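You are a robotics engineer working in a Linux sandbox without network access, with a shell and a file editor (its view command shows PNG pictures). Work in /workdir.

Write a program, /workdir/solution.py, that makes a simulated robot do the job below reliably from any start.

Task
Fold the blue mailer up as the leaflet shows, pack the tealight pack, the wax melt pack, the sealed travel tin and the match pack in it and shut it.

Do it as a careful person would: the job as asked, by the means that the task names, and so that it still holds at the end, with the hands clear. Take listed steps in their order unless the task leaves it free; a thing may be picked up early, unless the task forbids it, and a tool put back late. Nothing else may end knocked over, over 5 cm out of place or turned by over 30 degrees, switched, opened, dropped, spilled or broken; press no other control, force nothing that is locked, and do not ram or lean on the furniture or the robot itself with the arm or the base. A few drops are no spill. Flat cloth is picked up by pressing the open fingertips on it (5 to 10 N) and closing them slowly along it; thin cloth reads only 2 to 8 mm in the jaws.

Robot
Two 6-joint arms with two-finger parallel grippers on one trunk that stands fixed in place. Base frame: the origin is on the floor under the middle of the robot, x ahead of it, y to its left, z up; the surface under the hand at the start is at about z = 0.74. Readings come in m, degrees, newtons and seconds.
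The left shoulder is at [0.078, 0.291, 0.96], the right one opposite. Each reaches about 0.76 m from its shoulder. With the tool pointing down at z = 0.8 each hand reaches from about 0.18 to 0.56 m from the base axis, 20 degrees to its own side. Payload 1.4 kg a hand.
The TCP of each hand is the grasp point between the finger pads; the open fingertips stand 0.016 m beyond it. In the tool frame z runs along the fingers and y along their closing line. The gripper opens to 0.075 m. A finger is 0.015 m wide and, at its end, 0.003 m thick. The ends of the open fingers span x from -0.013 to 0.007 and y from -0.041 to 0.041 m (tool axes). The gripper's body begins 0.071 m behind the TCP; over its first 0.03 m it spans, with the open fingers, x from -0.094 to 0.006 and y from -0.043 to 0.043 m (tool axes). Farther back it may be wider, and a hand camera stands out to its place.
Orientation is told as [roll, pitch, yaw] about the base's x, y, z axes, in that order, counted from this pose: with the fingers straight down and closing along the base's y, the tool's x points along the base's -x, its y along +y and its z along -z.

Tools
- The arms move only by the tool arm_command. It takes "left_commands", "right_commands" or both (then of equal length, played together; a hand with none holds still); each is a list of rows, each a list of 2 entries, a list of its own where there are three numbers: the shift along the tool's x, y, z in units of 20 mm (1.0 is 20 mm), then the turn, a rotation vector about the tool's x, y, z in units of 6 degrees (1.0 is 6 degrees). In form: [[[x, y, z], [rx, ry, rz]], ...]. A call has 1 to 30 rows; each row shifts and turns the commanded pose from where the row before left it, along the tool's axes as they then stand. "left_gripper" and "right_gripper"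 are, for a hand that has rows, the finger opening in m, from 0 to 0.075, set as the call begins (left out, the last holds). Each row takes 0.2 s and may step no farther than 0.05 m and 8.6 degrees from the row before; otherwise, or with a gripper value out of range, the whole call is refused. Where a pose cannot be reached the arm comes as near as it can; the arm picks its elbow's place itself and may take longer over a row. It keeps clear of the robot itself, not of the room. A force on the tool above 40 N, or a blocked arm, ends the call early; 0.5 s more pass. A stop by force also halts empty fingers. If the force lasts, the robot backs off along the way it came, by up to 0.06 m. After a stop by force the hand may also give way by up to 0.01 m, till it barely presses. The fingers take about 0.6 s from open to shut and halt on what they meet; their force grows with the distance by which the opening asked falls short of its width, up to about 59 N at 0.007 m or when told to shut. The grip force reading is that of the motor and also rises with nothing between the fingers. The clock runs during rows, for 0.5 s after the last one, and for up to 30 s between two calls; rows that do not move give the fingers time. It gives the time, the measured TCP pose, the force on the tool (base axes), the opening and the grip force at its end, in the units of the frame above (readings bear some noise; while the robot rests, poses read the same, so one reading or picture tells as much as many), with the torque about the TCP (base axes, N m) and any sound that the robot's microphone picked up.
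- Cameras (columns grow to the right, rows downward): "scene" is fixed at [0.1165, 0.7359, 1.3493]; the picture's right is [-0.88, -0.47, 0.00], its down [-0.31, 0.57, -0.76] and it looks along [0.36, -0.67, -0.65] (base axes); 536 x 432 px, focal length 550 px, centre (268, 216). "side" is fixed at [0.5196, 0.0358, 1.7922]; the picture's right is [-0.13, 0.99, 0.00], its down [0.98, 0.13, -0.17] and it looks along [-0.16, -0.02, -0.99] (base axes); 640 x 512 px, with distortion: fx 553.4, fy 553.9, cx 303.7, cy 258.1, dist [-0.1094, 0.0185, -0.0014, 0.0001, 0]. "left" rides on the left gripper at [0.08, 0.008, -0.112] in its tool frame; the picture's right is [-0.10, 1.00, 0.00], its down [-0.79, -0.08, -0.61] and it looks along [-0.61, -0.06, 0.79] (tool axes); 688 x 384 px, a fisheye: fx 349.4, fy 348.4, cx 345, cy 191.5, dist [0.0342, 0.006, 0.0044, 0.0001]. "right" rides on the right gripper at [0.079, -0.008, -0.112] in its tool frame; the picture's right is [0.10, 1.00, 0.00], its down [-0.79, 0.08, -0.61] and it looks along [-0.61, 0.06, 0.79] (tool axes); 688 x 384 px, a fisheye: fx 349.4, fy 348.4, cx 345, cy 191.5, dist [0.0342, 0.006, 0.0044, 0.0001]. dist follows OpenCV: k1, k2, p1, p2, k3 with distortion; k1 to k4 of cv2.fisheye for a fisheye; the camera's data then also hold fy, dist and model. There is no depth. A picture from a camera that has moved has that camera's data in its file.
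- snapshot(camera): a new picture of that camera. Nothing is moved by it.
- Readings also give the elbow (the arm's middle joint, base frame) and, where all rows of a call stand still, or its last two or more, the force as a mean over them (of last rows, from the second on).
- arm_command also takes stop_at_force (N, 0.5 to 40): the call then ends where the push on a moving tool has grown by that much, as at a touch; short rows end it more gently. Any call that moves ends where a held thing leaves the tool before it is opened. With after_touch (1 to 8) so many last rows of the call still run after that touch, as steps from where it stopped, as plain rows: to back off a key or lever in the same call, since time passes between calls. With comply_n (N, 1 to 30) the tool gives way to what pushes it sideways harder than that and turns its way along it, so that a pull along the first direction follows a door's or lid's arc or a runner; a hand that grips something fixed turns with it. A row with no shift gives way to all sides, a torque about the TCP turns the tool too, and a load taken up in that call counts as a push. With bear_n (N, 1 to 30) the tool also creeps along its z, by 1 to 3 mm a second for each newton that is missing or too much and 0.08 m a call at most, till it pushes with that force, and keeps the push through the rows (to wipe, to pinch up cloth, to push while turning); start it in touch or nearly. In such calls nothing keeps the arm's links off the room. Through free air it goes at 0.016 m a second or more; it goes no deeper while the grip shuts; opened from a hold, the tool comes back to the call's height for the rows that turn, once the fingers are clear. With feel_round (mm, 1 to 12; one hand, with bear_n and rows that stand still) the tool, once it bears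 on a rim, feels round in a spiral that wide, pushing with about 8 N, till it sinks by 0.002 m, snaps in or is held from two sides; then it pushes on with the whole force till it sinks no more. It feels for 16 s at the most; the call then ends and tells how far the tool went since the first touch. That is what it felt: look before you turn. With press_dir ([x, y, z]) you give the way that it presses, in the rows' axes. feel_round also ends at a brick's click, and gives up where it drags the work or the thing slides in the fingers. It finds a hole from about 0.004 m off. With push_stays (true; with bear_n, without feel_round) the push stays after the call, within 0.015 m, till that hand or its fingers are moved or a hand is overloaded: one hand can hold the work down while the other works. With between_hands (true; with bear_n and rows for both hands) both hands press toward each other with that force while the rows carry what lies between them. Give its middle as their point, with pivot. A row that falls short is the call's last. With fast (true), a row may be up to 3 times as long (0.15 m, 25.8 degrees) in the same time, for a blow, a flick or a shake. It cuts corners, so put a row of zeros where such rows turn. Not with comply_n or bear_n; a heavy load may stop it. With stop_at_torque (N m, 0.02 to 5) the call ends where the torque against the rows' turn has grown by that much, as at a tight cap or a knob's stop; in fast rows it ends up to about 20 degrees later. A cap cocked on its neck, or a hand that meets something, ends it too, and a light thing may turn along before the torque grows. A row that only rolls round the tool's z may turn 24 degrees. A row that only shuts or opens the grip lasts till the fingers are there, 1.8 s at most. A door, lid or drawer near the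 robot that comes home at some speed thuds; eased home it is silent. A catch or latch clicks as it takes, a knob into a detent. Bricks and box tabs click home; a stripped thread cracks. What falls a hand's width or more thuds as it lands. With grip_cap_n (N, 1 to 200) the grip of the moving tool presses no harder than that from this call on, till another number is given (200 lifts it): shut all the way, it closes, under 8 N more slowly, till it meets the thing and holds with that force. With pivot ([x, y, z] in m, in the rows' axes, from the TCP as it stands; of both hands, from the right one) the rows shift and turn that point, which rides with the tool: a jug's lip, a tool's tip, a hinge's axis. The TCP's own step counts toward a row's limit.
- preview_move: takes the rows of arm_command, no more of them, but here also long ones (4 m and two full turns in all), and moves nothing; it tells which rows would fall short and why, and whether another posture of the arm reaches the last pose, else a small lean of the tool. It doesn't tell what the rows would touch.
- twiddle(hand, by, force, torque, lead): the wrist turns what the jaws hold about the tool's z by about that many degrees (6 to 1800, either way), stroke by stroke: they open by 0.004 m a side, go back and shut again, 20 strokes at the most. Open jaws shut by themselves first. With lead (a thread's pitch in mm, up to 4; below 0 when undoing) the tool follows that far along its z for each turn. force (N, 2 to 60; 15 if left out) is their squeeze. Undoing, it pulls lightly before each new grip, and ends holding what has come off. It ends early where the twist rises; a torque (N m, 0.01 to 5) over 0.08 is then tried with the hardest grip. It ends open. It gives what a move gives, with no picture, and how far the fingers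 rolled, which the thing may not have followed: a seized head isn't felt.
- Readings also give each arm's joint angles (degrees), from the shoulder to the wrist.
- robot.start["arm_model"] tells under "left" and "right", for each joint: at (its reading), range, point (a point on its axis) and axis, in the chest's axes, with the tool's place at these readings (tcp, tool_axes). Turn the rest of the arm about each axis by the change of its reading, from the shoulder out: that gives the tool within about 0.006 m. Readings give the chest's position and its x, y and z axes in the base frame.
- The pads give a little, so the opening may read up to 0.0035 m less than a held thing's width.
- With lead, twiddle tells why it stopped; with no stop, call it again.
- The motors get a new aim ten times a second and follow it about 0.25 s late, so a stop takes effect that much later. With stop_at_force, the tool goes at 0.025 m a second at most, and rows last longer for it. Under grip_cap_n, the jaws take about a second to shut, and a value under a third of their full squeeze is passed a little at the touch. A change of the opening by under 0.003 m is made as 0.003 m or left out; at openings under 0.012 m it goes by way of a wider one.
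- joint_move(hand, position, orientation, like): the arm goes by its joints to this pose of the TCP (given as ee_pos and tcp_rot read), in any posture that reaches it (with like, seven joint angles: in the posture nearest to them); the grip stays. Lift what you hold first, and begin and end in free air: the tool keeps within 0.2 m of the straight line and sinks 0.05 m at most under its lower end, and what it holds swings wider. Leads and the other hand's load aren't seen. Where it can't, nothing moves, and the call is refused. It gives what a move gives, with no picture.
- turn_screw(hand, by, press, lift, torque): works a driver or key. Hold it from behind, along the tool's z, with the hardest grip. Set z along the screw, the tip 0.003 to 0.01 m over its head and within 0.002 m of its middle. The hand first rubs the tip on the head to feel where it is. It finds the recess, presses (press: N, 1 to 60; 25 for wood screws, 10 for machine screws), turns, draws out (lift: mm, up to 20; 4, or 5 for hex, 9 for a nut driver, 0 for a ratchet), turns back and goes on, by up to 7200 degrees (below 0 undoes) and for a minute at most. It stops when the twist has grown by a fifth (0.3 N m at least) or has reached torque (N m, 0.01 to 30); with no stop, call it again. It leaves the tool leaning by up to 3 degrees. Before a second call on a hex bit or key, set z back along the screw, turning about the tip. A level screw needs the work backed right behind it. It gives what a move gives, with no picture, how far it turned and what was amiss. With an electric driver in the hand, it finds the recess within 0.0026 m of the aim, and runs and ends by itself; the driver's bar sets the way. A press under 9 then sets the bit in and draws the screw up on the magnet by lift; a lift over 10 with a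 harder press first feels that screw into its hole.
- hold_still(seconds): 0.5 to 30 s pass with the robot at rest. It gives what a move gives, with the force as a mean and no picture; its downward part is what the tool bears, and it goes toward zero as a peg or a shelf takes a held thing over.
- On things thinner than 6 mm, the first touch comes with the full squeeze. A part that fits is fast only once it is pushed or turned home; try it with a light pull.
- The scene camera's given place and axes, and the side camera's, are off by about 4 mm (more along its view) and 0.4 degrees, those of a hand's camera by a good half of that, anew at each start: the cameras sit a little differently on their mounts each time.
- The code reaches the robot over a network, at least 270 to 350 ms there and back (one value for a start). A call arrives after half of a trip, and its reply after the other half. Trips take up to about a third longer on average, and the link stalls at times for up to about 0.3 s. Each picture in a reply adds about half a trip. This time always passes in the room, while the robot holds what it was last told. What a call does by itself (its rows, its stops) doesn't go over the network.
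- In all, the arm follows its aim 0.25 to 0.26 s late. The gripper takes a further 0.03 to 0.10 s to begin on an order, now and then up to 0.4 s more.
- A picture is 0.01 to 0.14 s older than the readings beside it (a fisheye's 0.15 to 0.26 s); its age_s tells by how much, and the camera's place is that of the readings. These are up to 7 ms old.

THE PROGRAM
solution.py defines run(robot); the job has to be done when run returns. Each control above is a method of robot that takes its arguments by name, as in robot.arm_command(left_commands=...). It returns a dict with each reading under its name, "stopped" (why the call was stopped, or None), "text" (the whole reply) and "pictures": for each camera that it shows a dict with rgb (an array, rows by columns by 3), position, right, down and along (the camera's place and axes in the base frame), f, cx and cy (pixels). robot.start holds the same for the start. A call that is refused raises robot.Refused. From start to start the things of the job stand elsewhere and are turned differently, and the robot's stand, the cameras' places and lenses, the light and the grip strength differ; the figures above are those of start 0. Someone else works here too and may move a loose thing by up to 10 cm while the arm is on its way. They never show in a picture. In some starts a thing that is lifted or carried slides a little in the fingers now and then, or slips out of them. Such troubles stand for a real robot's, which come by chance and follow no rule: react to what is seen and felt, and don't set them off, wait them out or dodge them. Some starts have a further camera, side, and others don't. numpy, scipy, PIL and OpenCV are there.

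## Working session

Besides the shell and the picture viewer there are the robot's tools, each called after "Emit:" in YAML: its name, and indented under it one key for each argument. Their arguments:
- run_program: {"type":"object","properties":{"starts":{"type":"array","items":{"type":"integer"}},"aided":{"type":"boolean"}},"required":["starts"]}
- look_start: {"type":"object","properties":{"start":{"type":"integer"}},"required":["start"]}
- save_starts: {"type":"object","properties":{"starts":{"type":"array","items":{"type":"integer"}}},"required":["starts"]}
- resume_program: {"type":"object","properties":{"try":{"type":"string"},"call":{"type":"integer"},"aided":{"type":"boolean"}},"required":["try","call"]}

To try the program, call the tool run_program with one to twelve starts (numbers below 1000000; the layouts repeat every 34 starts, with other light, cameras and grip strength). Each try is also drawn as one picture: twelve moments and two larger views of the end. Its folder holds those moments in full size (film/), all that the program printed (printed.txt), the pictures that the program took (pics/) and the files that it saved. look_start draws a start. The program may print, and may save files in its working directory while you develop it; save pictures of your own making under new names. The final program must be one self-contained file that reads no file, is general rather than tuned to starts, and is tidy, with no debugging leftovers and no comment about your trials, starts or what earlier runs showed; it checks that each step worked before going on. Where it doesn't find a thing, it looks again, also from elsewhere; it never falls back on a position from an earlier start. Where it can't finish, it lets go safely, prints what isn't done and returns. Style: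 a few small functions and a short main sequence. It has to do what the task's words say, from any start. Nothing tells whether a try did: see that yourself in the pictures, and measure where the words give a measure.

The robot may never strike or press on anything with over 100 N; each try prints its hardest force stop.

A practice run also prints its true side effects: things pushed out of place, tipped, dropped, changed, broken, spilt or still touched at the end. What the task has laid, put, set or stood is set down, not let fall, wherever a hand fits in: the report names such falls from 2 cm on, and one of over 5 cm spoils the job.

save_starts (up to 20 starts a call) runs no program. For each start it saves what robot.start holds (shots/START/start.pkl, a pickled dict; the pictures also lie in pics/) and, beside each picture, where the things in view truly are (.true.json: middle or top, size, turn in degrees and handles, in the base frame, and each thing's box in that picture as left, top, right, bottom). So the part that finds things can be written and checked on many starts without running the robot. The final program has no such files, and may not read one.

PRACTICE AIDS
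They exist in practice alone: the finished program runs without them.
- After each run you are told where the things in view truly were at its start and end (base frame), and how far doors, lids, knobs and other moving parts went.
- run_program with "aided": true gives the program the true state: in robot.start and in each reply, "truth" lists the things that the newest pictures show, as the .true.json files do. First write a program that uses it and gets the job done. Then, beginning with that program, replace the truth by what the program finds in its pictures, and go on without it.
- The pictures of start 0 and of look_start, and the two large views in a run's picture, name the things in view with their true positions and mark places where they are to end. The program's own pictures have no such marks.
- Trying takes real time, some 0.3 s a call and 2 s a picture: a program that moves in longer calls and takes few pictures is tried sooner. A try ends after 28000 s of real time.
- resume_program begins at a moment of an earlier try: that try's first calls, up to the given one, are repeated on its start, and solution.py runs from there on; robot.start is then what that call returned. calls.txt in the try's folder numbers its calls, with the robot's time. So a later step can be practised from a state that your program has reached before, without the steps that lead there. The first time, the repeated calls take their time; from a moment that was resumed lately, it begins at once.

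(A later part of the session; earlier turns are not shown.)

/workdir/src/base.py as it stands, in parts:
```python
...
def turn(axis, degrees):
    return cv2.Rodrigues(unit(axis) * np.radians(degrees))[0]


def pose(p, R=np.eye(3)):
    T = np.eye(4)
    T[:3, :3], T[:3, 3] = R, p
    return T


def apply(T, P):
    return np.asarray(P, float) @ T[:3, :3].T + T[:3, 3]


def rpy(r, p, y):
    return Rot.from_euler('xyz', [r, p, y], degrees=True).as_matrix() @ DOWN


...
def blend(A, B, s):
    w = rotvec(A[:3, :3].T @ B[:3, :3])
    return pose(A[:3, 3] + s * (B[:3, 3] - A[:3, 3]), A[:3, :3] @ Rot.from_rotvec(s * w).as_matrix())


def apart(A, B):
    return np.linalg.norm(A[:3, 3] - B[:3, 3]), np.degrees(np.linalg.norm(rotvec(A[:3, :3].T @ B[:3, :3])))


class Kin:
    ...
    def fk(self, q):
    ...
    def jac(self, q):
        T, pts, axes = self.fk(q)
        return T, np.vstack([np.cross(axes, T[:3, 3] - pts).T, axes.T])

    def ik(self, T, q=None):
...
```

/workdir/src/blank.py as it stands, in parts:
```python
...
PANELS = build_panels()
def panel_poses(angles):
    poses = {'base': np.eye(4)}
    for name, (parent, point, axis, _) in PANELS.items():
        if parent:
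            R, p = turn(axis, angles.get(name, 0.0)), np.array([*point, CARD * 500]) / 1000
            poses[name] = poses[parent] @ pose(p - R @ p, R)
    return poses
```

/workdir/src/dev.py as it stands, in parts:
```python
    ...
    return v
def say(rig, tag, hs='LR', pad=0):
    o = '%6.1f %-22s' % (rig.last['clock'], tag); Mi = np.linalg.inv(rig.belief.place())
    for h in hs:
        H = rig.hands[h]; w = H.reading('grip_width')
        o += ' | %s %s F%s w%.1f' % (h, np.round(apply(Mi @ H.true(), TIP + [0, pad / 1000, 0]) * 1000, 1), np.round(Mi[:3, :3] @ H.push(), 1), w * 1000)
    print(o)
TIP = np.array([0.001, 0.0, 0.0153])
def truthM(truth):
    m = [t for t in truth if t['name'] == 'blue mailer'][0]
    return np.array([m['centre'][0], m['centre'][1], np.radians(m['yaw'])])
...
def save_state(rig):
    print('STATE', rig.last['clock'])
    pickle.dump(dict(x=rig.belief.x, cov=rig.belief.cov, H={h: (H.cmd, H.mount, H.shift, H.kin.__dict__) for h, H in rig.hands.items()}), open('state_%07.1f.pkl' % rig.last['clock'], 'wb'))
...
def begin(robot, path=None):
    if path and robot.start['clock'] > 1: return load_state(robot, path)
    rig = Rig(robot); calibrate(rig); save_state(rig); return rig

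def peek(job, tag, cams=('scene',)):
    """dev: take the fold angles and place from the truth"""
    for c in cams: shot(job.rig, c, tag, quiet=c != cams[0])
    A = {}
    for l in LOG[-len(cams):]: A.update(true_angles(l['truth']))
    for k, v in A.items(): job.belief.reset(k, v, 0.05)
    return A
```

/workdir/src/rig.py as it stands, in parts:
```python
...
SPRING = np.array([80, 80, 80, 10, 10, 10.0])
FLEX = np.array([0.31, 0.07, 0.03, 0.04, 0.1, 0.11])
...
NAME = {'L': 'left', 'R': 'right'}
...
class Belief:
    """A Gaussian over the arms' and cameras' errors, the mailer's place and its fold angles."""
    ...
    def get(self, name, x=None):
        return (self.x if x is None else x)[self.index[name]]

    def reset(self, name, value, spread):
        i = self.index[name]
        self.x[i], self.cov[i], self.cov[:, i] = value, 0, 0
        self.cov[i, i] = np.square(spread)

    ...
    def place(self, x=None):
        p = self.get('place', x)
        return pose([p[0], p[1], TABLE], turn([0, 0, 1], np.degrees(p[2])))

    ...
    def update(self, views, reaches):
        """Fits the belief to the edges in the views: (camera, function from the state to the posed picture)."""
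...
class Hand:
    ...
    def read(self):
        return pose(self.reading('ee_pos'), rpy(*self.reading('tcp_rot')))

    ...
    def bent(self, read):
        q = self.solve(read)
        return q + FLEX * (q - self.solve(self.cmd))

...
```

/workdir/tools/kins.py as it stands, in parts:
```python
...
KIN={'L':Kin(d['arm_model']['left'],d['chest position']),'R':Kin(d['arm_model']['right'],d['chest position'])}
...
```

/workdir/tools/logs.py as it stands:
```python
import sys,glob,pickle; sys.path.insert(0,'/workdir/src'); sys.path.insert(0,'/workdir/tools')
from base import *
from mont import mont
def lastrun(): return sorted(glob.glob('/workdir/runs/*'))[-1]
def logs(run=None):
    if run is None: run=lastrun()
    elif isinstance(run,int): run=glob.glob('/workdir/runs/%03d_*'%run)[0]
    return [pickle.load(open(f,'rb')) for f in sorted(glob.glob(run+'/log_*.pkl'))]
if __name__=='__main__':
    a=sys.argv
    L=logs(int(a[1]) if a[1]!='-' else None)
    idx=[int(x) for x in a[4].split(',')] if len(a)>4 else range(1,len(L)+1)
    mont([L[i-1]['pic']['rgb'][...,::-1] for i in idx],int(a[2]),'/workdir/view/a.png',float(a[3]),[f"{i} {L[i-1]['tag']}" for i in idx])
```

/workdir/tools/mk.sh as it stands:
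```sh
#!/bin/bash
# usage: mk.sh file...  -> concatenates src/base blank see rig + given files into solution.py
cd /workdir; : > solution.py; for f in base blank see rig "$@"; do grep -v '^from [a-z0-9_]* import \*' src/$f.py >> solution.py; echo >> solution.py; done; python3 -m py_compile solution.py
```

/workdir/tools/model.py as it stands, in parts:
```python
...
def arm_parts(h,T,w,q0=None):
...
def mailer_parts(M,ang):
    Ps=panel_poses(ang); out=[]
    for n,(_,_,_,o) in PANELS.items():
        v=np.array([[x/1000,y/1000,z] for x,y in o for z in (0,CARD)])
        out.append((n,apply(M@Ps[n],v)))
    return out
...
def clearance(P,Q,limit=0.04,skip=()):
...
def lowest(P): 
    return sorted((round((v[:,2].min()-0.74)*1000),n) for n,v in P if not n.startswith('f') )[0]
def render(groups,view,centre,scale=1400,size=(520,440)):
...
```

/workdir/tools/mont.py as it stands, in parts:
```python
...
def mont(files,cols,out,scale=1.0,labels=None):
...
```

View /workdir/start0/pics/000_side.png

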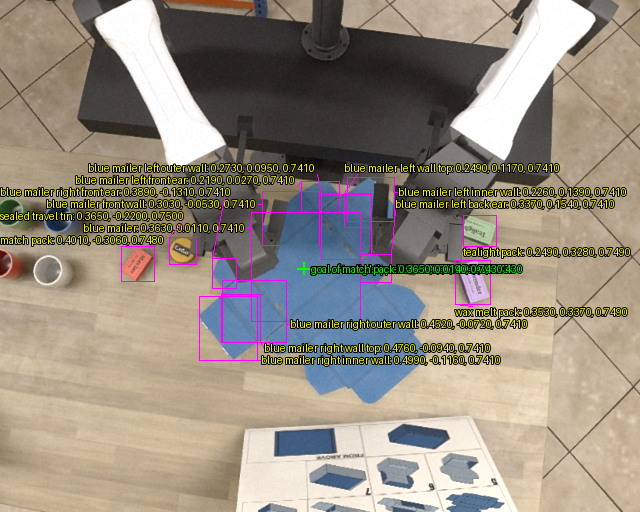

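View /workdir/start0/pics/000_scene.png

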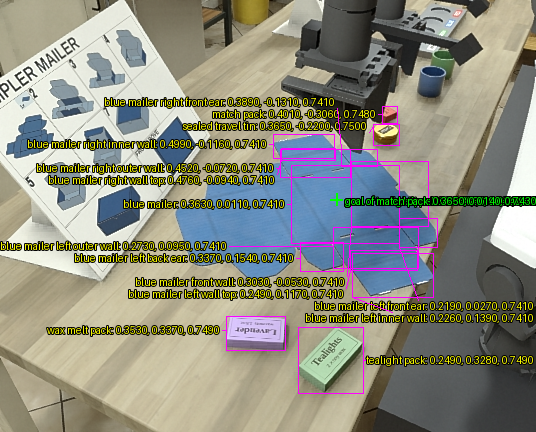

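```bash
cd /workdir
cat tools/kins.py tools/mont.py
cat > src/fold.py <<'E'
from rig import *

X, Y, Z = np.eye(3)
SIGN = {'L': -1, 'R': 1}
OTHER = {'L': 'R', 'R': 'L'}
TIP = np.array([0.001, 0.0, 0.0153])


def aim(spin=0, out=0, back=0):
    """A hand's axes in the mailer's frame: fingers down and closing along x, camera in front;
    then spun about z, and its body leant toward +y (back) and +x (out)."""
    return turn(Y, out) @ turn(X, -back) @ turn(Z, spin) @ np.array([[0, -1, 0], [-1, 0, 0], [0, 0, -1.0]])


class Arc:
    """The way of a fingertip that rides at a point of a panel while a crease turns."""

    def __init__(self, job, crease, point, axes, panel=None, pad=0, **bent):
        self.job, self.crease, self.point, self.axes, self.pad = job, crease, point, axes, pad
        self.panel, self.bent = panel or crease, bent
        self.centre = (self.at(0) + self.at(180)) / 2
        self.radius = np.linalg.norm(self.at(0) - self.centre)

    def at(self, angle):
        return self.job.on_panel(self.panel, self.point, **self.bent, **{self.crease: angle})

    def outward(self, angle):
        return (self.at(angle) - self.centre) / self.radius

    def spot(self, angle, across=0.0, along=0.0, shift=(0, 0, 0)):
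        force = across * self.outward(angle + 90) - along * self.outward(angle)
        axes = self.axes(angle) if callable(self.axes) else self.axes
        return self.job.spot(self.at(angle) + shift, axes, self.pad, force)

    def felt(self, near):
        """The angle at which the fingertip stands, and how hard it turns the panel."""
        tip, force = self.job.feel(self.job.worker, self.pad)
        d = tip - self.centre
        angle = near + np.degrees(np.arctan2(d @ self.outward(near + 90), d @ self.outward(near)))
        return angle, force @ self.outward(angle + 90)


class Job:
    """Two-handed work in the mailer's frame (mm), which may be mirrored in x."""

    def __init__(self, rig):
        self.rig, self.belief, self.holding = rig, rig.belief, None
        self.sides('R')

    def sides(self, worker, mirror=None):
        self.worker, self.helper, self.mirror = worker, OTHER[worker], mirror or SIGN[worker]

    def frame(self):
        return self.belief.place() @ np.diag([self.mirror, 1, 1, 1])

    def name(self, panel):
        """The panel's full name; of a pair, the one on the +x side."""
        return panel if panel in PANELS else panel + 'LR'[self.mirror > 0]

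    def angle(self, panel):
        return self.belief.angles()[self.name(panel)]

    def expect(self, spread=3.0, **angles):
        for panel, angle in angles.items():
            self.belief.reset(self.name(panel), angle, spread)

    def on_panel(self, panel, point, **bent):
        angles = {**self.belief.angles(), **{self.name(k): v for k, v in bent.items()}}
        flip = np.array([self.mirror, 1, 1])
        return flip * apply(panel_poses(angles)[self.name(panel)], flip * point / 1000) * 1000

    def spot(self, point, axes, pad=0, force=(0, 0, 0)):
        """Pose, force and contact point of a hand whose fingertip is at point; pad is the tip's offset along the closing line."""
        M = self.frame()
        P, R = apply(M, np.divide(point, 1000)), M[:3, :3] @ axes @ np.diag([1, self.mirror, 1])
        return pose(P - R @ (TIP + self.mirror * pad / 1000 * Y), R), M[:3, :3] @ force, P

    def feel(self, side, pad=0):
        """A fingertip's place and push."""
        hand, back = self.rig.hands[side], np.linalg.inv(self.frame())
        return apply(back @ hand.true(), TIP + self.mirror * pad / 1000 * Y) * 1000, back[:3, :3] @ hand.push()

    def help(self, spots, grip=None, **options):
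        return self.rig.move(**{self.helper: spots}, grip=None if grip is None else {self.helper: grip / 1000}, **options)

    def work(self, spots, grip=None, **options):
        """Moves the working hand, while a holding hand takes up half of its sideways push."""
        paths = {self.worker: spots}
        if self.holding:
            T, press, P = self.holding
            paths[self.helper] = [(T, press - 0.5 * s[1] * [1, 1, 0] - 1.5 * np.linalg.norm(s[1]) * Z, P) for s in spots]
        return self.rig.move(**paths, grip=None if grip is None else {self.worker: grip / 1000}, **options)

    def hold(self, point, axes, press=10, above=70):
        """Pins the mailer to the table with the helping hand's closed fingertips."""
        p = np.array([*point, 4.0])
        self.help([self.spot(p + above * Z, axes)], grip=0, step=0.03, deg=8)
        self.holding = self.spot(p, axes, force=-press * Z)
        self.help([self.spot(p + 10 * Z, axes), self.spot(p, axes), self.holding], step=0.012)

    def let_go(self, above=70):
        T, self.holding = self.holding[0], None
        self.help([T, pose(above / 1000 * Z) @ T], step=0.015)

    def sweep(self, arc, start, end, across, along=0.0, stride=20):
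        """Turns a panel along an arc, pushing as hard as it proves to need. Gives the angle reached."""
        aimed = start
        for _ in range(int((end - start) / stride) + 5):
            goal = min(end, aimed + stride)
            self.work([arc.spot(a, across, along) for a in np.linspace(aimed, goal, 3)[1:]], step=0.008)
            aimed = goal
            reached, across = arc.felt(aimed)
            self.expect(**{arc.crease: reached})
            say(self, '%s %.0f>%.1f T%.1f' % (arc.crease, aimed, reached, across), arc.pad)
            if aimed == end and reached > end - 1.5:
                break
        return reached
E
python3 - <<'E'
import re
s=open('/workdir/src/dev.py').read()
a=s.index('def say('); b=s.index('TIP = np.array')
s=s[:a]+'''def say(job, tag, pad=0, both=False):
    o = '%6.1f %-22s' % (job.rig.last['clock'], tag)
    for h in (job.worker, job.helper)[:1 + both]:
        p, F = job.feel(h, pad if h == job.worker else 0)
        o += ' | %s %s F%s w%.1f' % (h, np.round(p, 1), np.round(F, 1), job.rig.hands[h].reading('grip_width') * 1000)
    print(o)
'''+s[b:]
open('/workdir/src/dev.py','w').write(s)
E
cat > tools/dry.py <<'E'
"""Dry run of step functions: ideal arms, prints clearances per move."""
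import sys; sys.path.insert(0,'/workdir/tools')
from model import *
import fold, inspect
from fold import *
SHOW=[]
def commanded(h,sp):
    T,F,P=sp; K=KIN[h]; q,m=K.ik(T); tau=K.jac(q)[1].T@np.r_[F,np.cross(P-T[:3,3],F)]; s=tau/SPRING
    return K.fk(q+(1+FLEX)*s/max(1,np.degrees(abs(s).max())/13))[0], np.degrees(abs(s).max())
def bodygap(P):
    v=np.vstack([v for n,v in P if n not in('upper','fore')]); a,b=v[:,0]-.16,v[:,2]-.875
    return round(1000*np.where((a>0)|(b>0),np.hypot(np.maximum(a,0),np.maximum(b,0)),np.maximum(a,b)).min())
class DryHand:
    def __init__(s,h,T): s.h=h; s.kin=KIN[h]; s.sp=(T,np.zeros(3),T[:3,3]); s.w=0.075; s.name=NAME[h]
    def true(s): return s.sp[0]
    def push(s): return s.sp[1]
    def reading(s,k): return s.w
class Dry:
    def __init__(s,x,y,yaw,**ang):
        s.belief=Belief(); s.belief.reset('place',[x,y,np.radians(yaw)],0.001); s.last={'clock':0,'stopped':None,'text':''}; s.on=True; s.n=0; s.draw=set(); s.views=((0,35),(90,5),(0,89))
        for k,v in ang.items(): s.belief.reset(k,v,1)
        s.hands={'L':DryHand('L',pose([0.28,0.33,0.93],rpy(0,0,0))),'R':DryHand('R',pose([0.28,-0.33,0.93],rpy(0,0,0)))}; s.carry=None
    def mailer(s):
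        M=s.belief.place() if s.carry is None else s.hands[s.carry[0]].true()@s.carry[1]
        return mailer_parts(M,s.belief.angles())
    def move(s,grip=None,**o):
        paths={h:o[h] if isinstance(o[h],list) else [o[h]] for h in 'LR' if h in o}
        paths={h:[a if isinstance(a,tuple) else (a,np.zeros(3),a[:3,3]) for a in p] for h,p in paths.items()}
        for h,w in (grip or {}).items(): s.hands[h].w=w
        s.n+=1; worst={}
        def note(k,v,tag=''):
            if k not in worst or v<worst[k][0]: worst[k]=(v,tag)
        for i in range(max([len(p) for p in paths.values()]+[0])):
            A={h:s.hands[h].sp for h in 'LR'}; B={h:paths[h][min(i,len(paths[h])-1)] if h in paths else A[h] for h in 'LR'}
            g=[apart(A[h][0],B[h][0]) for h in 'LR']; k=int(max(1,*[np.ceil(max(d/0.03,a/20)) for d,a in g]))
            for j in range(k):
                t=(j+1)/k
                for h in 'LR': s.hands[h].sp=(blend(A[h][0],B[h][0],t),A[h][1]*(1-t)+B[h][1]*t,A[h][2]*(1-t)+B[h][2]*t)
                if not s.on: continue
                G=s.mailer(); P={};C={}
                for h in 'LR':
                    H=s.hands[h]; P[h],q,m=arm_parts(h,H.sp[0],H.w); C[h]=P[h]
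                    if np.abs(H.sp[1]).max()>0:
                        c,sprung=commanded(h,H.sp); C[h],q,m2=arm_parts(h,c,H.w); m=min(m,m2); note(h+' spring',-round(sprung))
                    if h in paths:
                        note(h+' ik',round(m),'@%d'%i); note(h+' body',bodygap(C[h])); note(h+' low',*lowest(P[h]))
                    for d,a,b in clearance(P[h],G,0.012):
                        if h in paths: note(h+' '+b+(':f' if a[:2] in('f+','f-') else ':'+a),d,'@%d'%i)
                for nm,Q in (('LR',P),('cmdLR',C)):
                    for d,a,b in clearance(Q['L'],Q['R'],0.035)[:1]: note(nm,d,a+'/'+b+'@%d'%i)
        lim={'ik':15,'body':30,'low':28,'spring':-9}
        fr=[f for f in inspect.stack()[1:] if f.function not in('work','help','hold','let_go','sweep')][0]
        o=' '.join('%s=%s%s'%(k,v,t and '('+t+')') for k,(v,t) in sorted(worst.items()) if v<lim.get(k[2:],99))
        if s.on: print('%2d %s:%d'%(s.n,fr.function,fr.lineno),o)
        if s.n in s.draw: s.show()
        return True
    def show(s):
        G=[(s.mailer(),(230,150,70))]+[(arm_parts(h,s.hands[h].sp[0],s.hands[h].w)[0],c) for h,c in (('L',(90,200,90)),('R',(90,90,230)))]
        SHOW.extend(render(G,v,s.belief.place()[:3,3]+[0,0,0.1],1100) for v in s.views)
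def load(*names):
    g=dict(vars(fold)); nop=lambda *a,**k:None
    fold.say=nop
    for n in names:
        src=''.join('\n' if l.startswith('from ') and l.strip().endswith('*') else l for l in open('/workdir/src/%s.py'%n))
        exec(compile(src,n,'exec'),g)
    g.update(say=nop,peek=nop,shot=nop,save_state=nop,look=nop); return g
def out(cols=3,sc=0.8):
    if SHOW: mont(SHOW,cols,'/workdir/view/a.png',sc)
E
cat > src/steps.py <<'E'
from fold import *


def crack_lid(job, height):
    """Lifts the flat lid by friction on the tuck flap's edge, till its crease keeps a slight bend."""
    job.hold((0, 100), aim(-90, -5, -12))
    arc = Arc(job, 'lid', (0, 283, 1), aim(-90, 0, 10), panel='tuck', pad=20, tuck=8)
    edge = np.array([0, 283, 0.5])
    job.work([job.spot(edge + (0, 12, 50), arc.axes, 20)], grip=40, step=0.03, deg=8)
    job.work([job.spot(edge + (0, dy, 0), arc.axes, 20, (0, -push, -press)) for dy, push, press in ((9, 0, 0), (8, 0, 4), (0, 1, 4), (0, 8, 3))], step=0.008)
    say(job, 'in', 20, True)
    job.work([arc.spot(a, min(2.5, a / 8), 8) for a in np.linspace(0, height, 6)[1:]], step=0.008, wait=1)
    say(job, 'top %.1f %.1f' % arc.felt(height), 20, True)
    peek(job, 'top')
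    job.work([arc.spot(height - 12, 1, 7), arc.spot(height - 22, 0, 4), arc.spot(height - 24), arc.spot(height - 24, shift=(0, 20, 0))], step=0.008)
    job.expect(lid=height - 21)
    peek(job, 'rest')


def raise_back(job):
    job.let_go(30)
    job.hold((0, 5), aim(-90, -5, -38), above=30)
    arc = Arc(job, 'back', (0, 271, -4), aim(-90, 0, 45), panel='tuck', lid=job.angle('lid') + 15, tuck=5)
    under = np.array([0, 268, 3.0])
    job.work([job.spot(under + (0, 45, 25), arc.axes), job.spot(under + (0, 25, 0), arc.axes), job.spot(under + (0, 5, 0), arc.axes)], grip=0, step=0.015)
    say(job, 'under')
    job.work([job.spot(under + (0, -3, 30), arc.axes), arc.spot(10, 1)], step=0.01)
    job.sweep(arc, 10, 78, 2)
    peek(job, 'pushed')
    job.work([arc.spot(a) for a in (60, 45, 30)], step=0.02)
    job.expect(back=57)
    peek(job, 'rest')
    arc = Arc(job, 'back', (0, 108, -2), aim(-90, 0, 55))
    job.work([arc.spot(57, shift=(0, 70, 15)), arc.spot(57, shift=(0, 10, 0))], step=0.02)
    for end in (90, 105):
        job.sweep(arc, job.angle('back') + 15, end, 6)
        peek(job, 'pushed')
        job.work([arc.spot(end - 15, 2), arc.spot(end - 35)], step=0.01)
        job.expect(back=end - 21)
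        peek(job, 'rest')
E
cat > /tmp/d.py <<'E'
import sys; sys.path.insert(0,'/workdir/tools')
from dry import *
g=load('steps'); rig=Dry(0.435,-0.082,2); job=Job(rig); job.sides('L',1); rig.draw={5,22}
g['crack_lid'](job,31); g['raise_back'](job); out()
E
time python3 /tmp/d.py
```

```text
import sys,pickle; sys.path.insert(0,'/workdir/src')
from base import *
d=pickle.load(open('/workdir/shots/4/start.pkl','rb'))
KIN={'L':Kin(d['arm_model']['left'],d['chest position']),'R':Kin(d['arm_model']['right'],d['chest position'])}
np.set_printoptions(precision=3,suppress=True,linewidth=160)
import sys,cv2,numpy as np
def mont(files,cols,out,scale=1.0,labels=None):
    ims=[cv2.imread(f) if isinstance(f,str) else f for f in files]
    h=max(i.shape[0] for i in ims); w=max(i.shape[1] for i in ims)
    rows=(len(ims)+cols-1)//cols
    M=np.zeros((rows*h,cols*w,3),np.uint8)
    for k,i in enumerate(ims):
        i=i.copy()
        if labels: cv2.putText(i,str(labels[k]),(5,22),cv2.FONT_HERSHEY_SIMPLEX,0.7,(0,0,255),2)
        M[k//cols*h:k//cols*h+i.shape[0],k%cols*w:k%cols*w+i.shape[1]]=i
    if scale!=1: M=cv2.resize(M,None,fx=scale,fy=scale,interpolation=cv2.INTER_AREA if scale<1 else cv2.INTER_CUBIC)
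    cv2.imwrite(out,M)
if __name__=='__main__':
    mont(sys.argv[4:],int(sys.argv[2]),sys.argv[1],float(sys.argv[3]),[f.split('/')[-1] for f in sys.argv[4:]])
 1 crack_lid:6 
 2 crack_lid:6 R back:f=0(@1)
 3 crack_lid:9 R back:f=0(@0)
 4 crack_lid:10 L lid:f=11(@2) L tuck:f=0(@2) R back:f=0(@0)
 5 crack_lid:12 R back:f=0(@0)
 6 crack_lid:15 R back:f=0(@0)
 7 raise_back:21 R back:f=0(@0)
 8 raise_back:22 
 9 raise_back:22 R base:f=0(@1)
10 raise_back:25 L tuck:f=6(@2) R base:f=0(@0)
11 raise_back:27 L tuck:f=0(@0) R base:f=0(@0)
12 raise_back:28 R base:f=0(@0)
13 raise_back:28 R base:f=0(@0)
14 raise_back:28 R base:f=0(@0)
15 raise_back:28 R base:f=0(@0)
16 raise_back:30 L tuck:f=0(@0) R base:f=0(@0)
17 raise_back:34 L back:f=8(@1) L lid:f=8(@1) R base:f=0(@0)
18 raise_back:36 L back:f=4(@0) L lid:f=0(@0) L lid:motor=9(@1) L lid:rail=0(@0) L tuck:j6=9(@1) L tuck:rail=3(@0) L wingR:f=1(@0) L wingR:rail=0(@0) R base:f=0(@0) R spring=-10
19 raise_back:38 R base:f=0(@0)
20 raise_back:36 L back:f=0(@0) L lid:f=0(@0) L lid:rail=0(@1) L wingR:f=3(@1) L wingR:rail=0(@1) R base:f=0(@0) R spring=-10
21 raise_back:36 L back:f=0(@0) L lid:f=6(@0) R base:f=0(@0) R spring=-10
22 raise_back:38 R base:f=0(@0)
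real	0m3.844s
user	0m3.431s
sys	0m0.192s
```

```bash
cd /workdir; cat > src/e1.py <<'E'
def run(robot):
    rig = begin(robot); job = Job(rig); job.sides('L', 1)
    crack_lid(job, 31); save_state(rig)
    if job.angle('lid') > 2:
        raise_back(job); save_state(rig)
E
rm src/e[2-9].py; tools/mk.sh dev fold steps e1
```

```text
(no output)
```

Emit:
run_program:
  starts: [14]
  aided: true

```text
start 14: the program ran to its end; ended at 105 s after 56 calls; force stops 0; side effects: sampler box is still touched; sampler box back is still touched; picture: runs/022_start14/film.png
truly, at the start (base frame, m): blue mailer middle [0.435, -0.082, 0.741], turned 2.0 degrees; tealight pack middle [0.445, 0.307, 0.749], turned 145.0 degrees; blue mailer inside top [0.435, -0.078, 0.743], turned 2.0 degrees; wax melt pack middle [0.692, 0.286, 0.749], turned -147.0 degrees; sealed travel tin middle [0.583, -0.344, 0.75], turned 106.0 degrees; match pack middle [0.487, -0.296, 0.748], turned 131.0 degrees; blue votive cup middle [0.39, -0.51, 0.766], turned -90.0 degrees; green votive cup middle [0.39, -0.61, 0.766], turned -90.0 degrees; white votive cup middle [0.49, -0.51, 0.766], turned -90.0 degrees; red votive cup middle [0.49, -0.61, 0.766], turned -90.0 degrees; blue mailer left lid wing middle [0.325, 0.09, 0.741], turned to 0.0 degrees (shut 90.0, open 0.0); blue mailer left back ear middle [0.316, 0.001, 0.741], turned to 0.0 degrees (shut 90.0, open 0.0); blue mailer lid middle [0.429, 0.093, 0.741], turned to -0.0 degrees (shut 90.0, open 0.0); blue mailer left inner wall middle [0.249, -0.089, 0.741], turned to -0.0 degrees (shut 90.0, open 0.0); blue mailer left wall top middle [0.281, -0.088, 0.741], turned to -0.0 degrees (shut 90.0,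 open 0.0); blue mailer tuck flap middle [0.426, 0.175, 0.741], turned to -0.0 degrees (shut 90.0, open 0.0)
truly, at the end (base frame, m): blue mailer middle [0.436, -0.087, 0.741], turned 1.0 degrees; tealight pack middle [0.445, 0.307, 0.749], turned 145.0 degrees; blue mailer inside top [0.436, -0.083, 0.743], turned 1.0 degrees; wax melt pack middle [0.692, 0.286, 0.749], turned -147.0 degrees; sealed travel tin middle [0.583, -0.344, 0.75], turned 106.0 degrees; match pack middle [0.487, -0.296, 0.748], turned 131.0 degrees; blue mailer back wall middle [0.435, -0.019, 0.769], turned to 73.3 degrees (shut 90.0, open 0.0); blue mailer lid middle [0.435, -0.019, 0.854], turned to 24.9 degrees (shut 90.0, open 0.0); blue mailer front wall middle [0.438, -0.175, 0.742], turned to 0.1 degrees (shut 90.0, open 0.0); blue mailer right lid wing middle [0.538, -0.017, 0.855], turned to 0.0 degrees (shut 90.0, open 0.0); blue mailer left lid wing middle [0.331, -0.022, 0.855], turned to 0.0 degrees (shut 90.0, open 0.0); blue mailer right outer wall middle [0.559, -0.084, 0.742], turned to 0.1 degrees (shut 90.0, open 0.0); blue mailer right back ear middle [0.551, -0.017, 0.768], turned to 0.0 degrees (shut 90.0, open 0.0); blue mailer left back ear middle [0.319, -0.023, 0.768], turned to 0.0 degrees (shut 90.0, open 0.0); blue mailer left outer wall middle [0.314, -0.09, 0.742], turned to 0.1 degrees (shut 90.0, open 0.0); blue mailer tuck flap middle [0.435, -0.031, 0.936], turned to 0.2 degrees (shut 90.0, open 0.0)
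truly, parts that move: blue mailer left lid wing turns from 90 (shut) to 0 (open) degrees: 0 at the start, 0 to 0 on the way, 0 at the end; blue mailer left back ear turns from 90 (shut) to 0 (open) degrees: 0 at the start, 0 to 0 on the way, 0 at the end; blue mailer lid turns from 90 (shut) to 0 (open) degrees: -0 at the start, -0 to 31.3 on the way, 24.9 at the end; blue mailer left inner wall turns from 90 (shut) to 0 (open) degrees: -0 at the start, -0 to -0 on the way, -0 at the end; blue mailer left wall top turns from 90 (shut) to 0 (open) degrees: -0 at the start, -0 to -0 on the way, -0 at the end; blue mailer tuck flap turns from 90 (shut) to 0 (open) degrees: -0 at the start, -0 to 7.3 on the way, 0.2 at the end; blue mailer left front ear turns from 90 (shut) to 0 (open) degrees: -0 at the start, -0 to -0 on the way, 0 at the end; blue mailer front wall turns from 90 (shut) to 0 (open) degrees: 0 at the start, 0 to 0.1 on the way, 0.1 at the end
fixed 555
skip
skip
STATE 39.1
  52.8 in                     | L [  1.8 290.7   0.8] F[-0.3 -9.4 -3.3] w41.0 | R [-0.7 98.5  1.3] F[  1.4   4.4 -22. ] w0.0
  56.6 top 28.9 3.3           | L [  2.6 264.9  91.1] F[-0.6 -9.7 -2. ] w40.7 | R [ 0.1 97.9  2. ] F[  1.2   4.3 -21.9] w0.0
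  #13 top M[435 -82 742] y2.0 t0 tuck=7 lid=30
  #14 rest M[435 -82 742] y2.0 t0 lid=10
STATE 61.2
  70.7 under                  | L [  0.3 273.2   2. ] F[0.  0.1 0.2] w0.0
  77.0 back 30>30.4 T0.8      | L [ -0.8 195.7 154.7] F[-0.4  0.6  2. ] w0.0
  79.7 back 50>48.7 T0.9      | L [  0.4 140.4 189.1] F[-0.  -0.6  1. ] w0.0
  82.5 back 70>70.2 T1.3      | L [ -1.6  66.  213.1] F[ 0.2 -1.3 -0.5] w0.0
  84.3 back 78>78.0 T1.5      | L [ -2.2  37.3 211.4] F[ 0.1 -1.5 -0.6] w0.0
  #15 pushed M[435 -82 741] y2.0 t0 tuck=3 back=74 lid=31
  #16 rest M[435 -82 741] y2.0 t0 tuck=2 back=38 lid=16
  93.2 back 73>83.8 T4.0      | L [ 1.4 69.3 59.5] F[-0.5 -4.   0.4] w0.0
  94.6 back 90>94.3 T4.2      | L [ 0.4 58.5 60.5] F[ 0.  -4.2 -1.2] w0.0
  #17 pushed M[436 -87 741] y1.0 t0 back=92 lid=25
  #18 rest M[436 -87 741] y1.0 t0 back=60 lid=25
 100.0 back 95>105.0 T2.6     | L [-2.9 47.1 61.1] F[-0.5 -2.5 -0.8] w0.0
 101.7 back 105>108.0 T2.6    | L [-3.7 43.8 61. ] F[ 0.5 -2.1 -2.4] w0.0
  #19 pushed M[436 -87 741] y1.0 t0 back=104 lid=25
  #20 rest M[436 -87 741] y1.0 t0 back=74 lid=25
STATE 103.9
```

```bash
cd /workdir; python3 tools/logs.py - 4 0.75 13,14,15,16,17,18,19,20; cat runs/022_start14/calls.txt | tail -42 | cut -c1-60 | paste - - -
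```

```text
15 24.8 s arm_command	16 25.1 s snapshot	17 27.6 s arm_command
18 27.9 s snapshot	19 30.7 s arm_command	20 31.0 s snapshot
21 33.5 s arm_command	22 33.8 s snapshot	23 36.4 s arm_command
24 36.7 s snapshot	25 39.1 s arm_command	26 42.7 s arm_command
27 45.7 s arm_command	28 48.1 s arm_command	29 52.8 s arm_command
30 56.6 s arm_command	31 56.9 s snapshot	32 61.2 s arm_command
33 61.5 s snapshot	34 63.9 s arm_command	35 65.5 s arm_command
36 67.7 s arm_command	37 70.7 s arm_command	38 74.0 s arm_command
39 77.0 s arm_command	40 79.7 s arm_command	41 82.5 s arm_command
42 84.3 s arm_command	43 84.6 s snapshot	44 87.5 s arm_command
45 87.8 s snapshot	46 90.7 s arm_command	47 93.2 s arm_command
48 94.6 s arm_command	49 94.9 s snapshot	50 97.0 s arm_command
51 97.2 s snapshot	52 100.0 s arm_command	53 101.7 s arm_command
54 102.0 s snapshot	55 103.9 s arm_command	56 104.2 s snapshot
```

View /workdir/view/a.png

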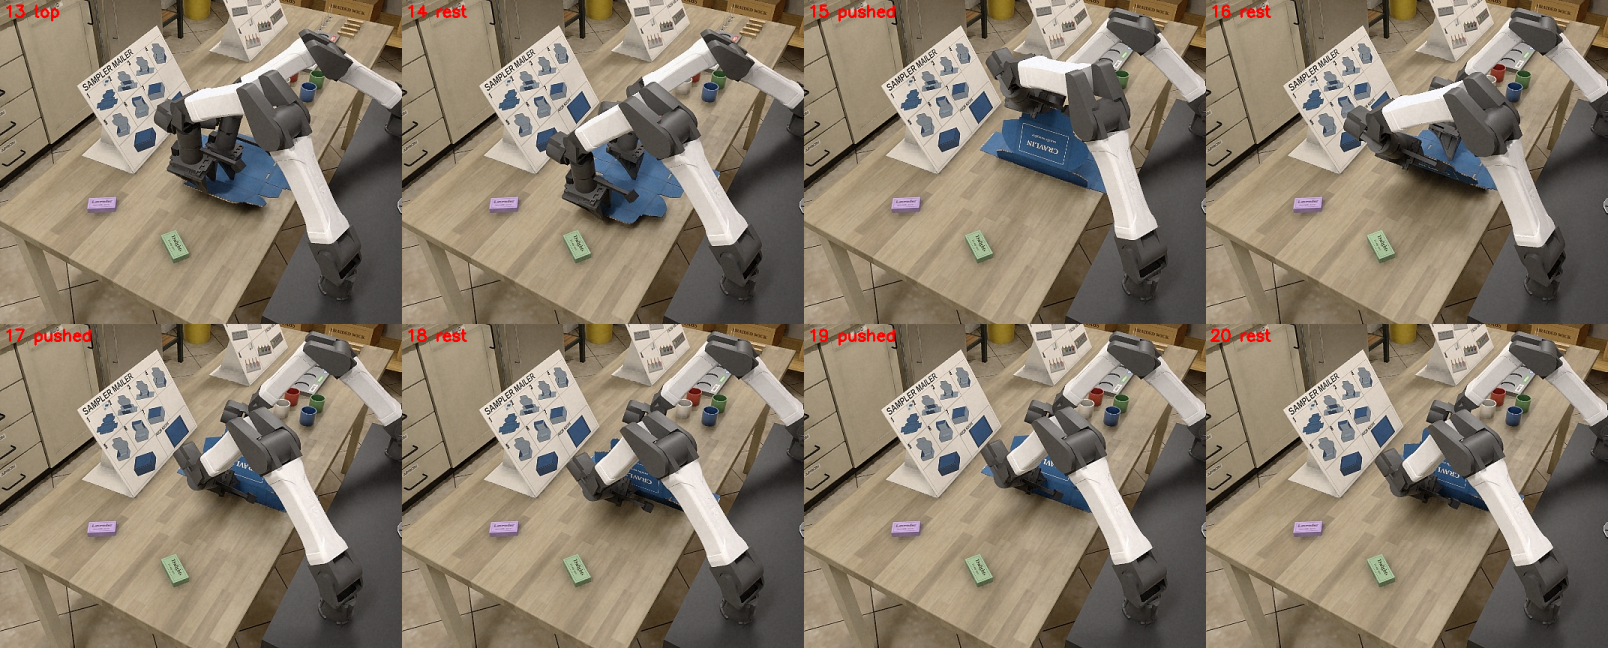

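```bash
cd /workdir; cat > src/e1.py <<'E'
def run(robot):
    rig = begin(robot, '/workdir/runs/022_start14/state_00103.9.pkl'); job = Job(rig); job.sides('L', 1)
    job.holding = job.spot((0, 5, 4), aim(-90, -5, -38), force=-10 * Z)
    job.expect(back=74, lid=25)
    away = job.spot((0, 200, 60), aim(-90, 0, 55))
    job.work([away], step=0.02); peek(job, 'free')
    robot.hold_still(seconds=20); peek(job, '20s')
    arc = Arc(job, 'back', (0, 108, -2), aim(-90, 0, 55))
    for end in (104, 110, 116):
        job.work([arc.spot(70, shift=(0, 10, 0))], step=0.02)
        job.sweep(arc, 75, end, 4, stride=10)
        peek(job, 'pushed')
        job.work([arc.spot(end - 15, 2), arc.spot(end - 35), away], step=0.02)
        peek(job, 'rest')
E
tools/mk.sh dev fold steps e1
```

```text
(no output)
```

Emit:
resume_program:
  try: "022_start14"
  call: 56
  aided: true

```text
start 14: the program ran to its end; ended at 163 s after 28 calls; force stops 0; side effects: sampler box is still touched; picture: runs/023_start14/film.png
truly, at the start (base frame, m): blue mailer middle [0.435, -0.082, 0.741], turned 2.0 degrees; tealight pack middle [0.445, 0.307, 0.749], turned 145.0 degrees; blue mailer inside top [0.435, -0.078, 0.743], turned 2.0 degrees; wax melt pack middle [0.692, 0.286, 0.749], turned -147.0 degrees; sealed travel tin middle [0.583, -0.344, 0.75], turned 106.0 degrees; match pack middle [0.487, -0.296, 0.748], turned 131.0 degrees; blue votive cup middle [0.39, -0.51, 0.766], turned -90.0 degrees; green votive cup middle [0.39, -0.61, 0.766], turned -90.0 degrees; white votive cup middle [0.49, -0.51, 0.766], turned -90.0 degrees; red votive cup middle [0.49, -0.61, 0.766], turned -90.0 degrees; blue mailer left lid wing middle [0.325, 0.09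, 0.741], turned to 0.0 degrees (shut 90.0, open 0.0); blue mailer left back ear middle [0.316, 0.001, 0.741], turned to 0.0 degrees (shut 90.0, open 0.0); blue mailer lid middle [0.429, 0.093, 0.741], turned to -0.0 degrees (shut 90.0, open 0.0); blue mailer left inner wall middle [0.249, -0.089, 0.741], turned to -0.0 degrees (shut 90.0, open 0.0); blue mailer left wall top middle [0.281, -0.088, 0.741], turned to -0.0 degrees (shut 90.0, open 0.0); blue mailer tuck flap middle [0.426, 0.175, 0.741], turned to -0.0 degrees (shut 90.0, open 0.0)
truly, at the end (base frame, m): blue mailer middle [0.436, -0.087, 0.741], turned 1.0 degrees; tealight pack middle [0.445, 0.307, 0.749], turned 145.0 degrees; blue mailer inside top [0.436, -0.083, 0.743], turned 1.0 degrees; wax melt pack middle [0.692, 0.286, 0.749], turned -147.0 degrees; sealed travel tin middle [0.583, -0.344, 0.75], turned 106.0 degrees; match pack middle [0.487, -0.296, 0.748], turned 131.0 degrees; blue mailer back wall middle [0.434, -0.014, 0.767], turned to 60.8 degrees (shut 90.0, open 0.0); blue mailer front wall middle [0.438, -0.175, 0.742], turned to 0.1 degrees (shut 90.0, open 0.0); blue mailer right outer wall middle [0.559, -0.084, 0.742], turned to 0.1 degrees (shut 90.0, open 0.0); blue mailer lid middle [0.434, 0.009, 0.849], turned to 20.7 degrees (shut 90.0, open 0.0); blue mailer left outer wall middle [0.314, -0.09, 0.742], turned to 0.1 degrees (shut 90.0, open 0.0); blue mailer right back ear middle [0.55, -0.012, 0.766], turned to 0.0 degrees (shut 90.0, open 0.0); blue mailer left back ear middle [0.318, -0.017, 0.766], turned to 0.0 degrees (shut 90.0, open 0.0); blue mailer right front ear middle [0.554, -0.171, 0.742], turned to 0.0 degrees (shut 90.0, open 0.0); blue mailer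 left front ear middle [0.322, -0.176, 0.742], turned to 0.0 degrees (shut 90.0, open 0.0); blue mailer right wall top middle [0.591, -0.083, 0.742], turned to -0.0 degrees (shut 90.0, open 0.0)
truly, parts that move: blue mailer left lid wing turns from 90 (shut) to 0 (open) degrees: 0 at the start, 0 to 0 on the way, 0 at the end; blue mailer left back ear turns from 90 (shut) to 0 (open) degrees: 0 at the start, 0 to 0 on the way, 0 at the end; blue mailer lid turns from 90 (shut) to 0 (open) degrees: -0 at the start, -0 to 31.3 on the way, 20.7 at the end; blue mailer left inner wall turns from 90 (shut) to 0 (open) degrees: -0 at the start, -0 to -0 on the way, -0 at the end; blue mailer left wall top turns from 90 (shut) to 0 (open) degrees: -0 at the start, -0 to -0 on the way, -0 at the end; blue mailer tuck flap turns from 90 (shut) to 0 (open) degrees: -0 at the start, -0 to 7.3 on the way, 0.2 at the end; blue mailer left front ear turns from 90 (shut) to 0 (open) degrees: -0 at the start, -0 to -0 on the way, 0 at the end; blue mailer front wall turns from 90 (shut) to 0 (open) degrees: 0 at the start, 0 to 0.1 on the way, 0.1 at the end
  #1 free M[436 -87 741] y1.0 t0 back=53 lid=25
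  #2 20s M[436 -87 741] y1.0 t0 back=53 lid=25
 132.3 back 85>94.2 T2.1      | L [-1.7 58.5 60.8] F[-0.2 -2.1 -0.5] w0.0
 133.7 back 95>99.3 T1.7      | L [-1.2 53.2 60.8] F[ 0.  -1.6 -1.6] w0.0
 134.9 back 104>105.0 T2.7    | L [-1.2 47.3 60.3] F[ 0.4 -2.3 -2.2] w0.0
  #3 pushed M[436 -87 741] y1.0 t0 back=102 lid=24
  #4 rest M[436 -87 741] y1.0 t0 back=54 lid=24
 142.6 back 85>94.7 T1.9      | L [-0.9 58.  61.4] F[-0.2 -1.9 -0.7] w0.0
 144.0 back 95>98.2 T2.1      | L [-0.5 54.4 61. ] F[ 0.2 -1.9 -2. ] w0.0
 145.3 back 105>105.8 T3.0    | L [-0.6 46.5 60.1] F[ 0.3 -2.5 -2.3] w0.0
 146.5 back 110>110.5 T3.2    | L [-0.1 41.7 58.8] F[-0.1 -2.6 -2.5] w0.0
  #5 pushed M[436 -87 741] y1.0 t0 back=108 lid=23
  #6 rest M[436 -87 741] y1.0 t0 back=57 lid=23
 154.2 back 85>95.6 T1.4      | L [-1.4 57.1 61. ] F[-0.3 -1.3 -0.4] w0.0
 155.7 back 95>98.6 T1.7      | L [-1.6 54.  60.6] F[ 0.4 -1.5 -1.8] w0.0
 156.9 back 105>107.1 T1.9    | L [-1.7 45.4 59.1] F[ 0.4 -1.5 -2. ] w0.0
 158.1 back 115>113.6 T3.1    | L [-1.2 38.7 57.6] F[ 0.4 -2.3 -2.7] w0.0
 159.4 back 116>115.5 T3.9    | L [-0.9 36.8 57.1] F[ 0.4 -3.  -2.9] w0.0
  #7 pushed M[436 -87 741] y1.0 t0 back=113 lid=15
  #8 rest M[436 -87 741] y1.0 t0 back=61 lid=21
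```

```bash
cd /workdir; cat > src/e1.py <<'E'
def run(robot):
    rig = begin(robot, '/workdir/runs/022_start14/state_00103.9.pkl'); job = Job(rig); job.sides('L', 1)
    job.holding = job.spot((0, 5, 4), aim(-90, -5, -38), force=-10 * Z)
    job.expect(back=74, lid=25); rig.belief.reset('place', [0.436, -0.087, np.radians(1)], [.001, .001, .01])
    away = job.spot((0, 200, 90), aim(-90, 0, 50))
    job.work([away], step=0.02)
    arc = Arc(job, 'back', (0, 104, -2), lambda a: aim(-90, 0, np.interp(a, (100, 150), (55, 25))))
    for end in (125, 140, 155, 170):
        if job.holding: job.let_go(20)
        job.hold((0, -45), aim(-90, -5, -48), above=20)
        a0 = job.angle('back') if end > 125 else 53
        job.work([arc.spot(a0, shift=(0, 10, 0))], step=0.02)
        job.sweep(arc, a0, 125, 2, stride=25)
        if end > 125:
            job.holding = None
            job.help([job.spot((0, -47, 8), aim(-90, -5, -48)), job.spot((0, -200, 40), aim(-90, -5, -40)), job.spot((0, -240, 100), aim(-90, -5, -20))], step=0.02)
            job.sweep(arc, 125, end, 4, stride=15)
        peek(job, 'pushed')
        job.work([arc.spot(a, 2 * (a > end - 30)) for a in range(end - 15, 65, -15)] + [away], step=0.02)
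        peek(job, 'rest'); rig.belief.reset('place', truthM(rig.truth), [.001, .001, .01])
    save_state(rig)
E
tools/mk.sh dev fold steps e1
```

```text
(no output)
```

Emit:
resume_program:
  try: "022_start14"
  call: 56
  aided: true

```text
start 14: the program ran to its end; ended at 202 s after 53 calls; force stops 0; side effects: none; picture: runs/024_start14/film.png
truly, at the start (base frame, m): blue mailer middle [0.435, -0.082, 0.741], turned 2.0 degrees; tealight pack middle [0.445, 0.307, 0.749], turned 145.0 degrees; blue mailer inside top [0.435, -0.078, 0.743], turned 2.0 degrees; wax melt pack middle [0.692, 0.286, 0.749], turned -147.0 degrees; sealed travel tin middle [0.583, -0.344, 0.75], turned 106.0 degrees; match pack middle [0.487, -0.296, 0.748], turned 131.0 degrees; blue votive cup middle [0.39, -0.51, 0.766], turned -90.0 degrees; green votive cup middle [0.39, -0.61, 0.766], turned -90.0 degrees; white votive cup middle [0.49, -0.51, 0.766], turned -90.0 degrees; red votive cup middle [0.49, -0.61, 0.766], turned -90.0 degrees; blue mailer left lid wing middle [0.325, 0.09, 0.741], turned to 0.0 degrees (shut 90.0, open 0.0); blue mailer left back ear middle [0.316, 0.001, 0.741], turned to 0.0 degrees (shut 90.0, open 0.0); blue mailer lid middle [0.429, 0.093, 0.741], turned to -0.0 degrees (shut 90.0, open 0.0); blue mailer left inner wall middle [0.249, -0.089, 0.741], turned to -0.0 degrees (shut 90.0, open 0.0); blue mailer left wall top middle [0.281, -0.088, 0.741], turned to -0.0 degrees (shut 90.0, open 0.0); blue mailer tuck flap middle [0.426, 0.175, 0.741], turned to -0.0 degrees (shut 90.0, open 0.0)
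truly, at the end (base frame, m): blue mailer middle [0.426, -0.241, 0.741], turned 0.0 degrees; tealight pack middle [0.445, 0.307, 0.749], turned 145.0 degrees; blue mailer inside top [0.426, -0.237, 0.743], turned 0.0 degrees; wax melt pack middle [0.692, 0.286, 0.749], turned -147.0 degrees; sealed travel tin middle [0.59, -0.357, 0.75], turned 114.0 degrees; match pack middle [0.419, -0.384, 0.748], turned 163.0 degrees; blue votive cup middle [0.39, -0.51, 0.766], turned -90.0 degrees; white votive cup middle [0.49, -0.51, 0.766], turned -90.0 degrees; blue mailer front wall middle [0.427, -0.329, 0.742], turned to 0.0 degrees (shut 90.0, open 0.0); blue mailer right front ear middle [0.543, -0.327, 0.742], turned to -0.0 degrees (shut 90.0, open 0.0); blue mailer left front ear middle [0.311, -0.329, 0.742], turned to 0.0 degrees (shut 90.0, open 0.0); green votive cup middle [0.39, -0.61, 0.766], turned -90.0 degrees; red votive cup middle [0.49, -0.61, 0.766], turned -90.0 degrees; blue mailer right outer wall middle [0.549, -0.241, 0.742], turned to 0.0 degrees (shut 90.0, open 0.0); blue mailer left outer wall middle [0.304, -0.242, 0.742], turned to 0.0 degrees (shut 90.0, open 0.0); blue mailer lid middle [0.426, -0.173, 0.854], turned to 23.0 degrees (shut 90.0, open 0.0)
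truly, parts that move: blue mailer left lid wing turns from 90 (shut) to 0 (open) degrees: 0 at the start, 0 to 0 on the way, 0 at the end; blue mailer left back ear turns from 90 (shut) to 0 (open) degrees: 0 at the start, 0 to 0 on the way, 0 at the end; blue mailer lid turns from 90 (shut) to 0 (open) degrees: -0 at the start, -0 to 24.9 on the way, 23 at the end; blue mailer left inner wall turns from 90 (shut) to 0 (open) degrees: -0 at the start, -0 to -0 on the way, -0 at the end; blue mailer left wall top turns from 90 (shut) to 0 (open) degrees: -0 at the start, -0 to -0 on the way, 0 at the end; blue mailer tuck flap turns from 90 (shut) to 0 (open) degrees: -0 at the start, -0 to 0.2 on the way, 0.2 at the end; blue mailer back wall turns from 90 (shut) to 0 (open) degrees: 73.5 at the start, 52.9 to 127.3 on the way, 73.6 at the end; blue mailer front wall turns from 90 (shut) to 0 (open) degrees: 0.1 at the start, 0 to 0.1 on the way, 0 at the end
 116.0 back 78>78.1 T1.7      | L [ 0.4 71.8 45.8] F[-0.2 -1.7  0.1] w0.0
 117.6 back 103>96.6 T2.7     | L [ 2.8 57.1 46.2] F[-0.5 -2.6 -1.1] w0.0
 119.3 back 125>121.2 T3.4    | L [ 2.1 36.7 44.9] F[-0.4 -2.6 -2.4] w0.0
 120.6 back 125>122.9 T3.6    | L [ 2.2 36.  43.2] F[-0.5 -2.9 -2.3] w0.0
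 121.8 back 125>122.9 T3.8    | L [ 2.2 36.  43.2] F[-0.5 -3.  -2.3] w0.0
 123.0 back 125>123.7 T3.7    | L [ 2.1 35.5 42.8] F[-0.5 -2.9 -2.2] w0.0
  #1 pushed M[436 -86 741] y1.0 t0 back=127 lid=23
  #2 rest M[436 -86 741] y1.0 t0 back=71 lid=22
 136.1 back 96>98.7 T1.7      | L [ 0.9 55.  52.1] F[-0.2 -1.7 -0.8] w0.0
 137.7 back 121>119.3 T2.6    | L [ 2.3 37.8 46.5] F[-0.2 -2.  -1.7] w0.0
 138.9 back 125>124.1 T2.6    | L [ 2.6 34.1 44.3] F[-0.4 -1.9 -1.9] w0.0
 144.5 back 140>148.7 T0.8    | L [-3.9 19.3 29.5] F[-0.2 -0.1 -0.9] w0.0
  #3 pushed M[ 435 -138  741] y0.0 t0 back=75 lid=23
  #4 rest M[ 435 -139  741] y0.0 t0 lid=23 back=72
 157.4 back 97>99.3 T1.7      | L [ 0.3 54.4 51.5] F[-0.1 -1.7 -0.8] w0.0
 159.1 back 122>118.4 T2.9    | L [ 3.8 38.7 46.2] F[-0.1 -2.2 -2. ] w0.0
 160.4 back 125>123.5 T3.2    | L [ 3.5 35.  43.9] F[-0.2 -2.5 -2.1] w0.0
 165.9 back 140>149.9 T1.0    | L [-3.1 19.1 28.4] F[-0.  -0.3 -1. ] w0.0
 167.2 back 155>154.2 T1.2    | L [ 2.  18.2 24.7] F[ 0.  -0.5 -1.1] w0.0
  #5 pushed M[ 433 -194  741] y-1.0 t0 back=73 lid=23
  #6 rest M[ 433 -194  741] y-1.0 t0 lid=23 back=73
 181.9 back 98>101.2 T1.8     | L [ 0.8 52.6 53. ] F[-0.1 -1.8 -0.5] w0.0
 183.5 back 123>120.2 T2.3    | L [ 2.9 36.8 46.7] F[-0.3 -1.8 -1.7] w0.0
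 184.7 back 125>121.8 T3.0    | L [ 3.4 35.6 45.8] F[-0.2 -2.2 -2.2] w0.0
 185.9 back 125>124.6 T3.5    | L [ 3.4 33.7 44.3] F[ 0.1 -2.9 -2.1] w0.0
 191.5 back 140>150.0 T0.3    | L [-8.  20.4 27.5] F[-0.3  0.4 -0.7] w0.0
 193.1 back 155>148.9 T-0.3   | L [-19.1  38.5  15.7] F[0.6 0.2 0.3] w0.0
 194.3 back 170>148.7 T3.5    | L [-17.3  32.2  20.3] F[ 1.1 -2.6 -2.5] w0.0
 196.0 back 170>174.3 T2.2    | L [-20.2  36.1   5.2] F[-0.3 -0.1 -2.2] w0.0
  #7 pushed M[ 426 -241  741] y0.0 t0 back=74 lid=23
  #8 rest M[ 426 -241  741] y0.0 t0 lid=23
STATE 201.9
```

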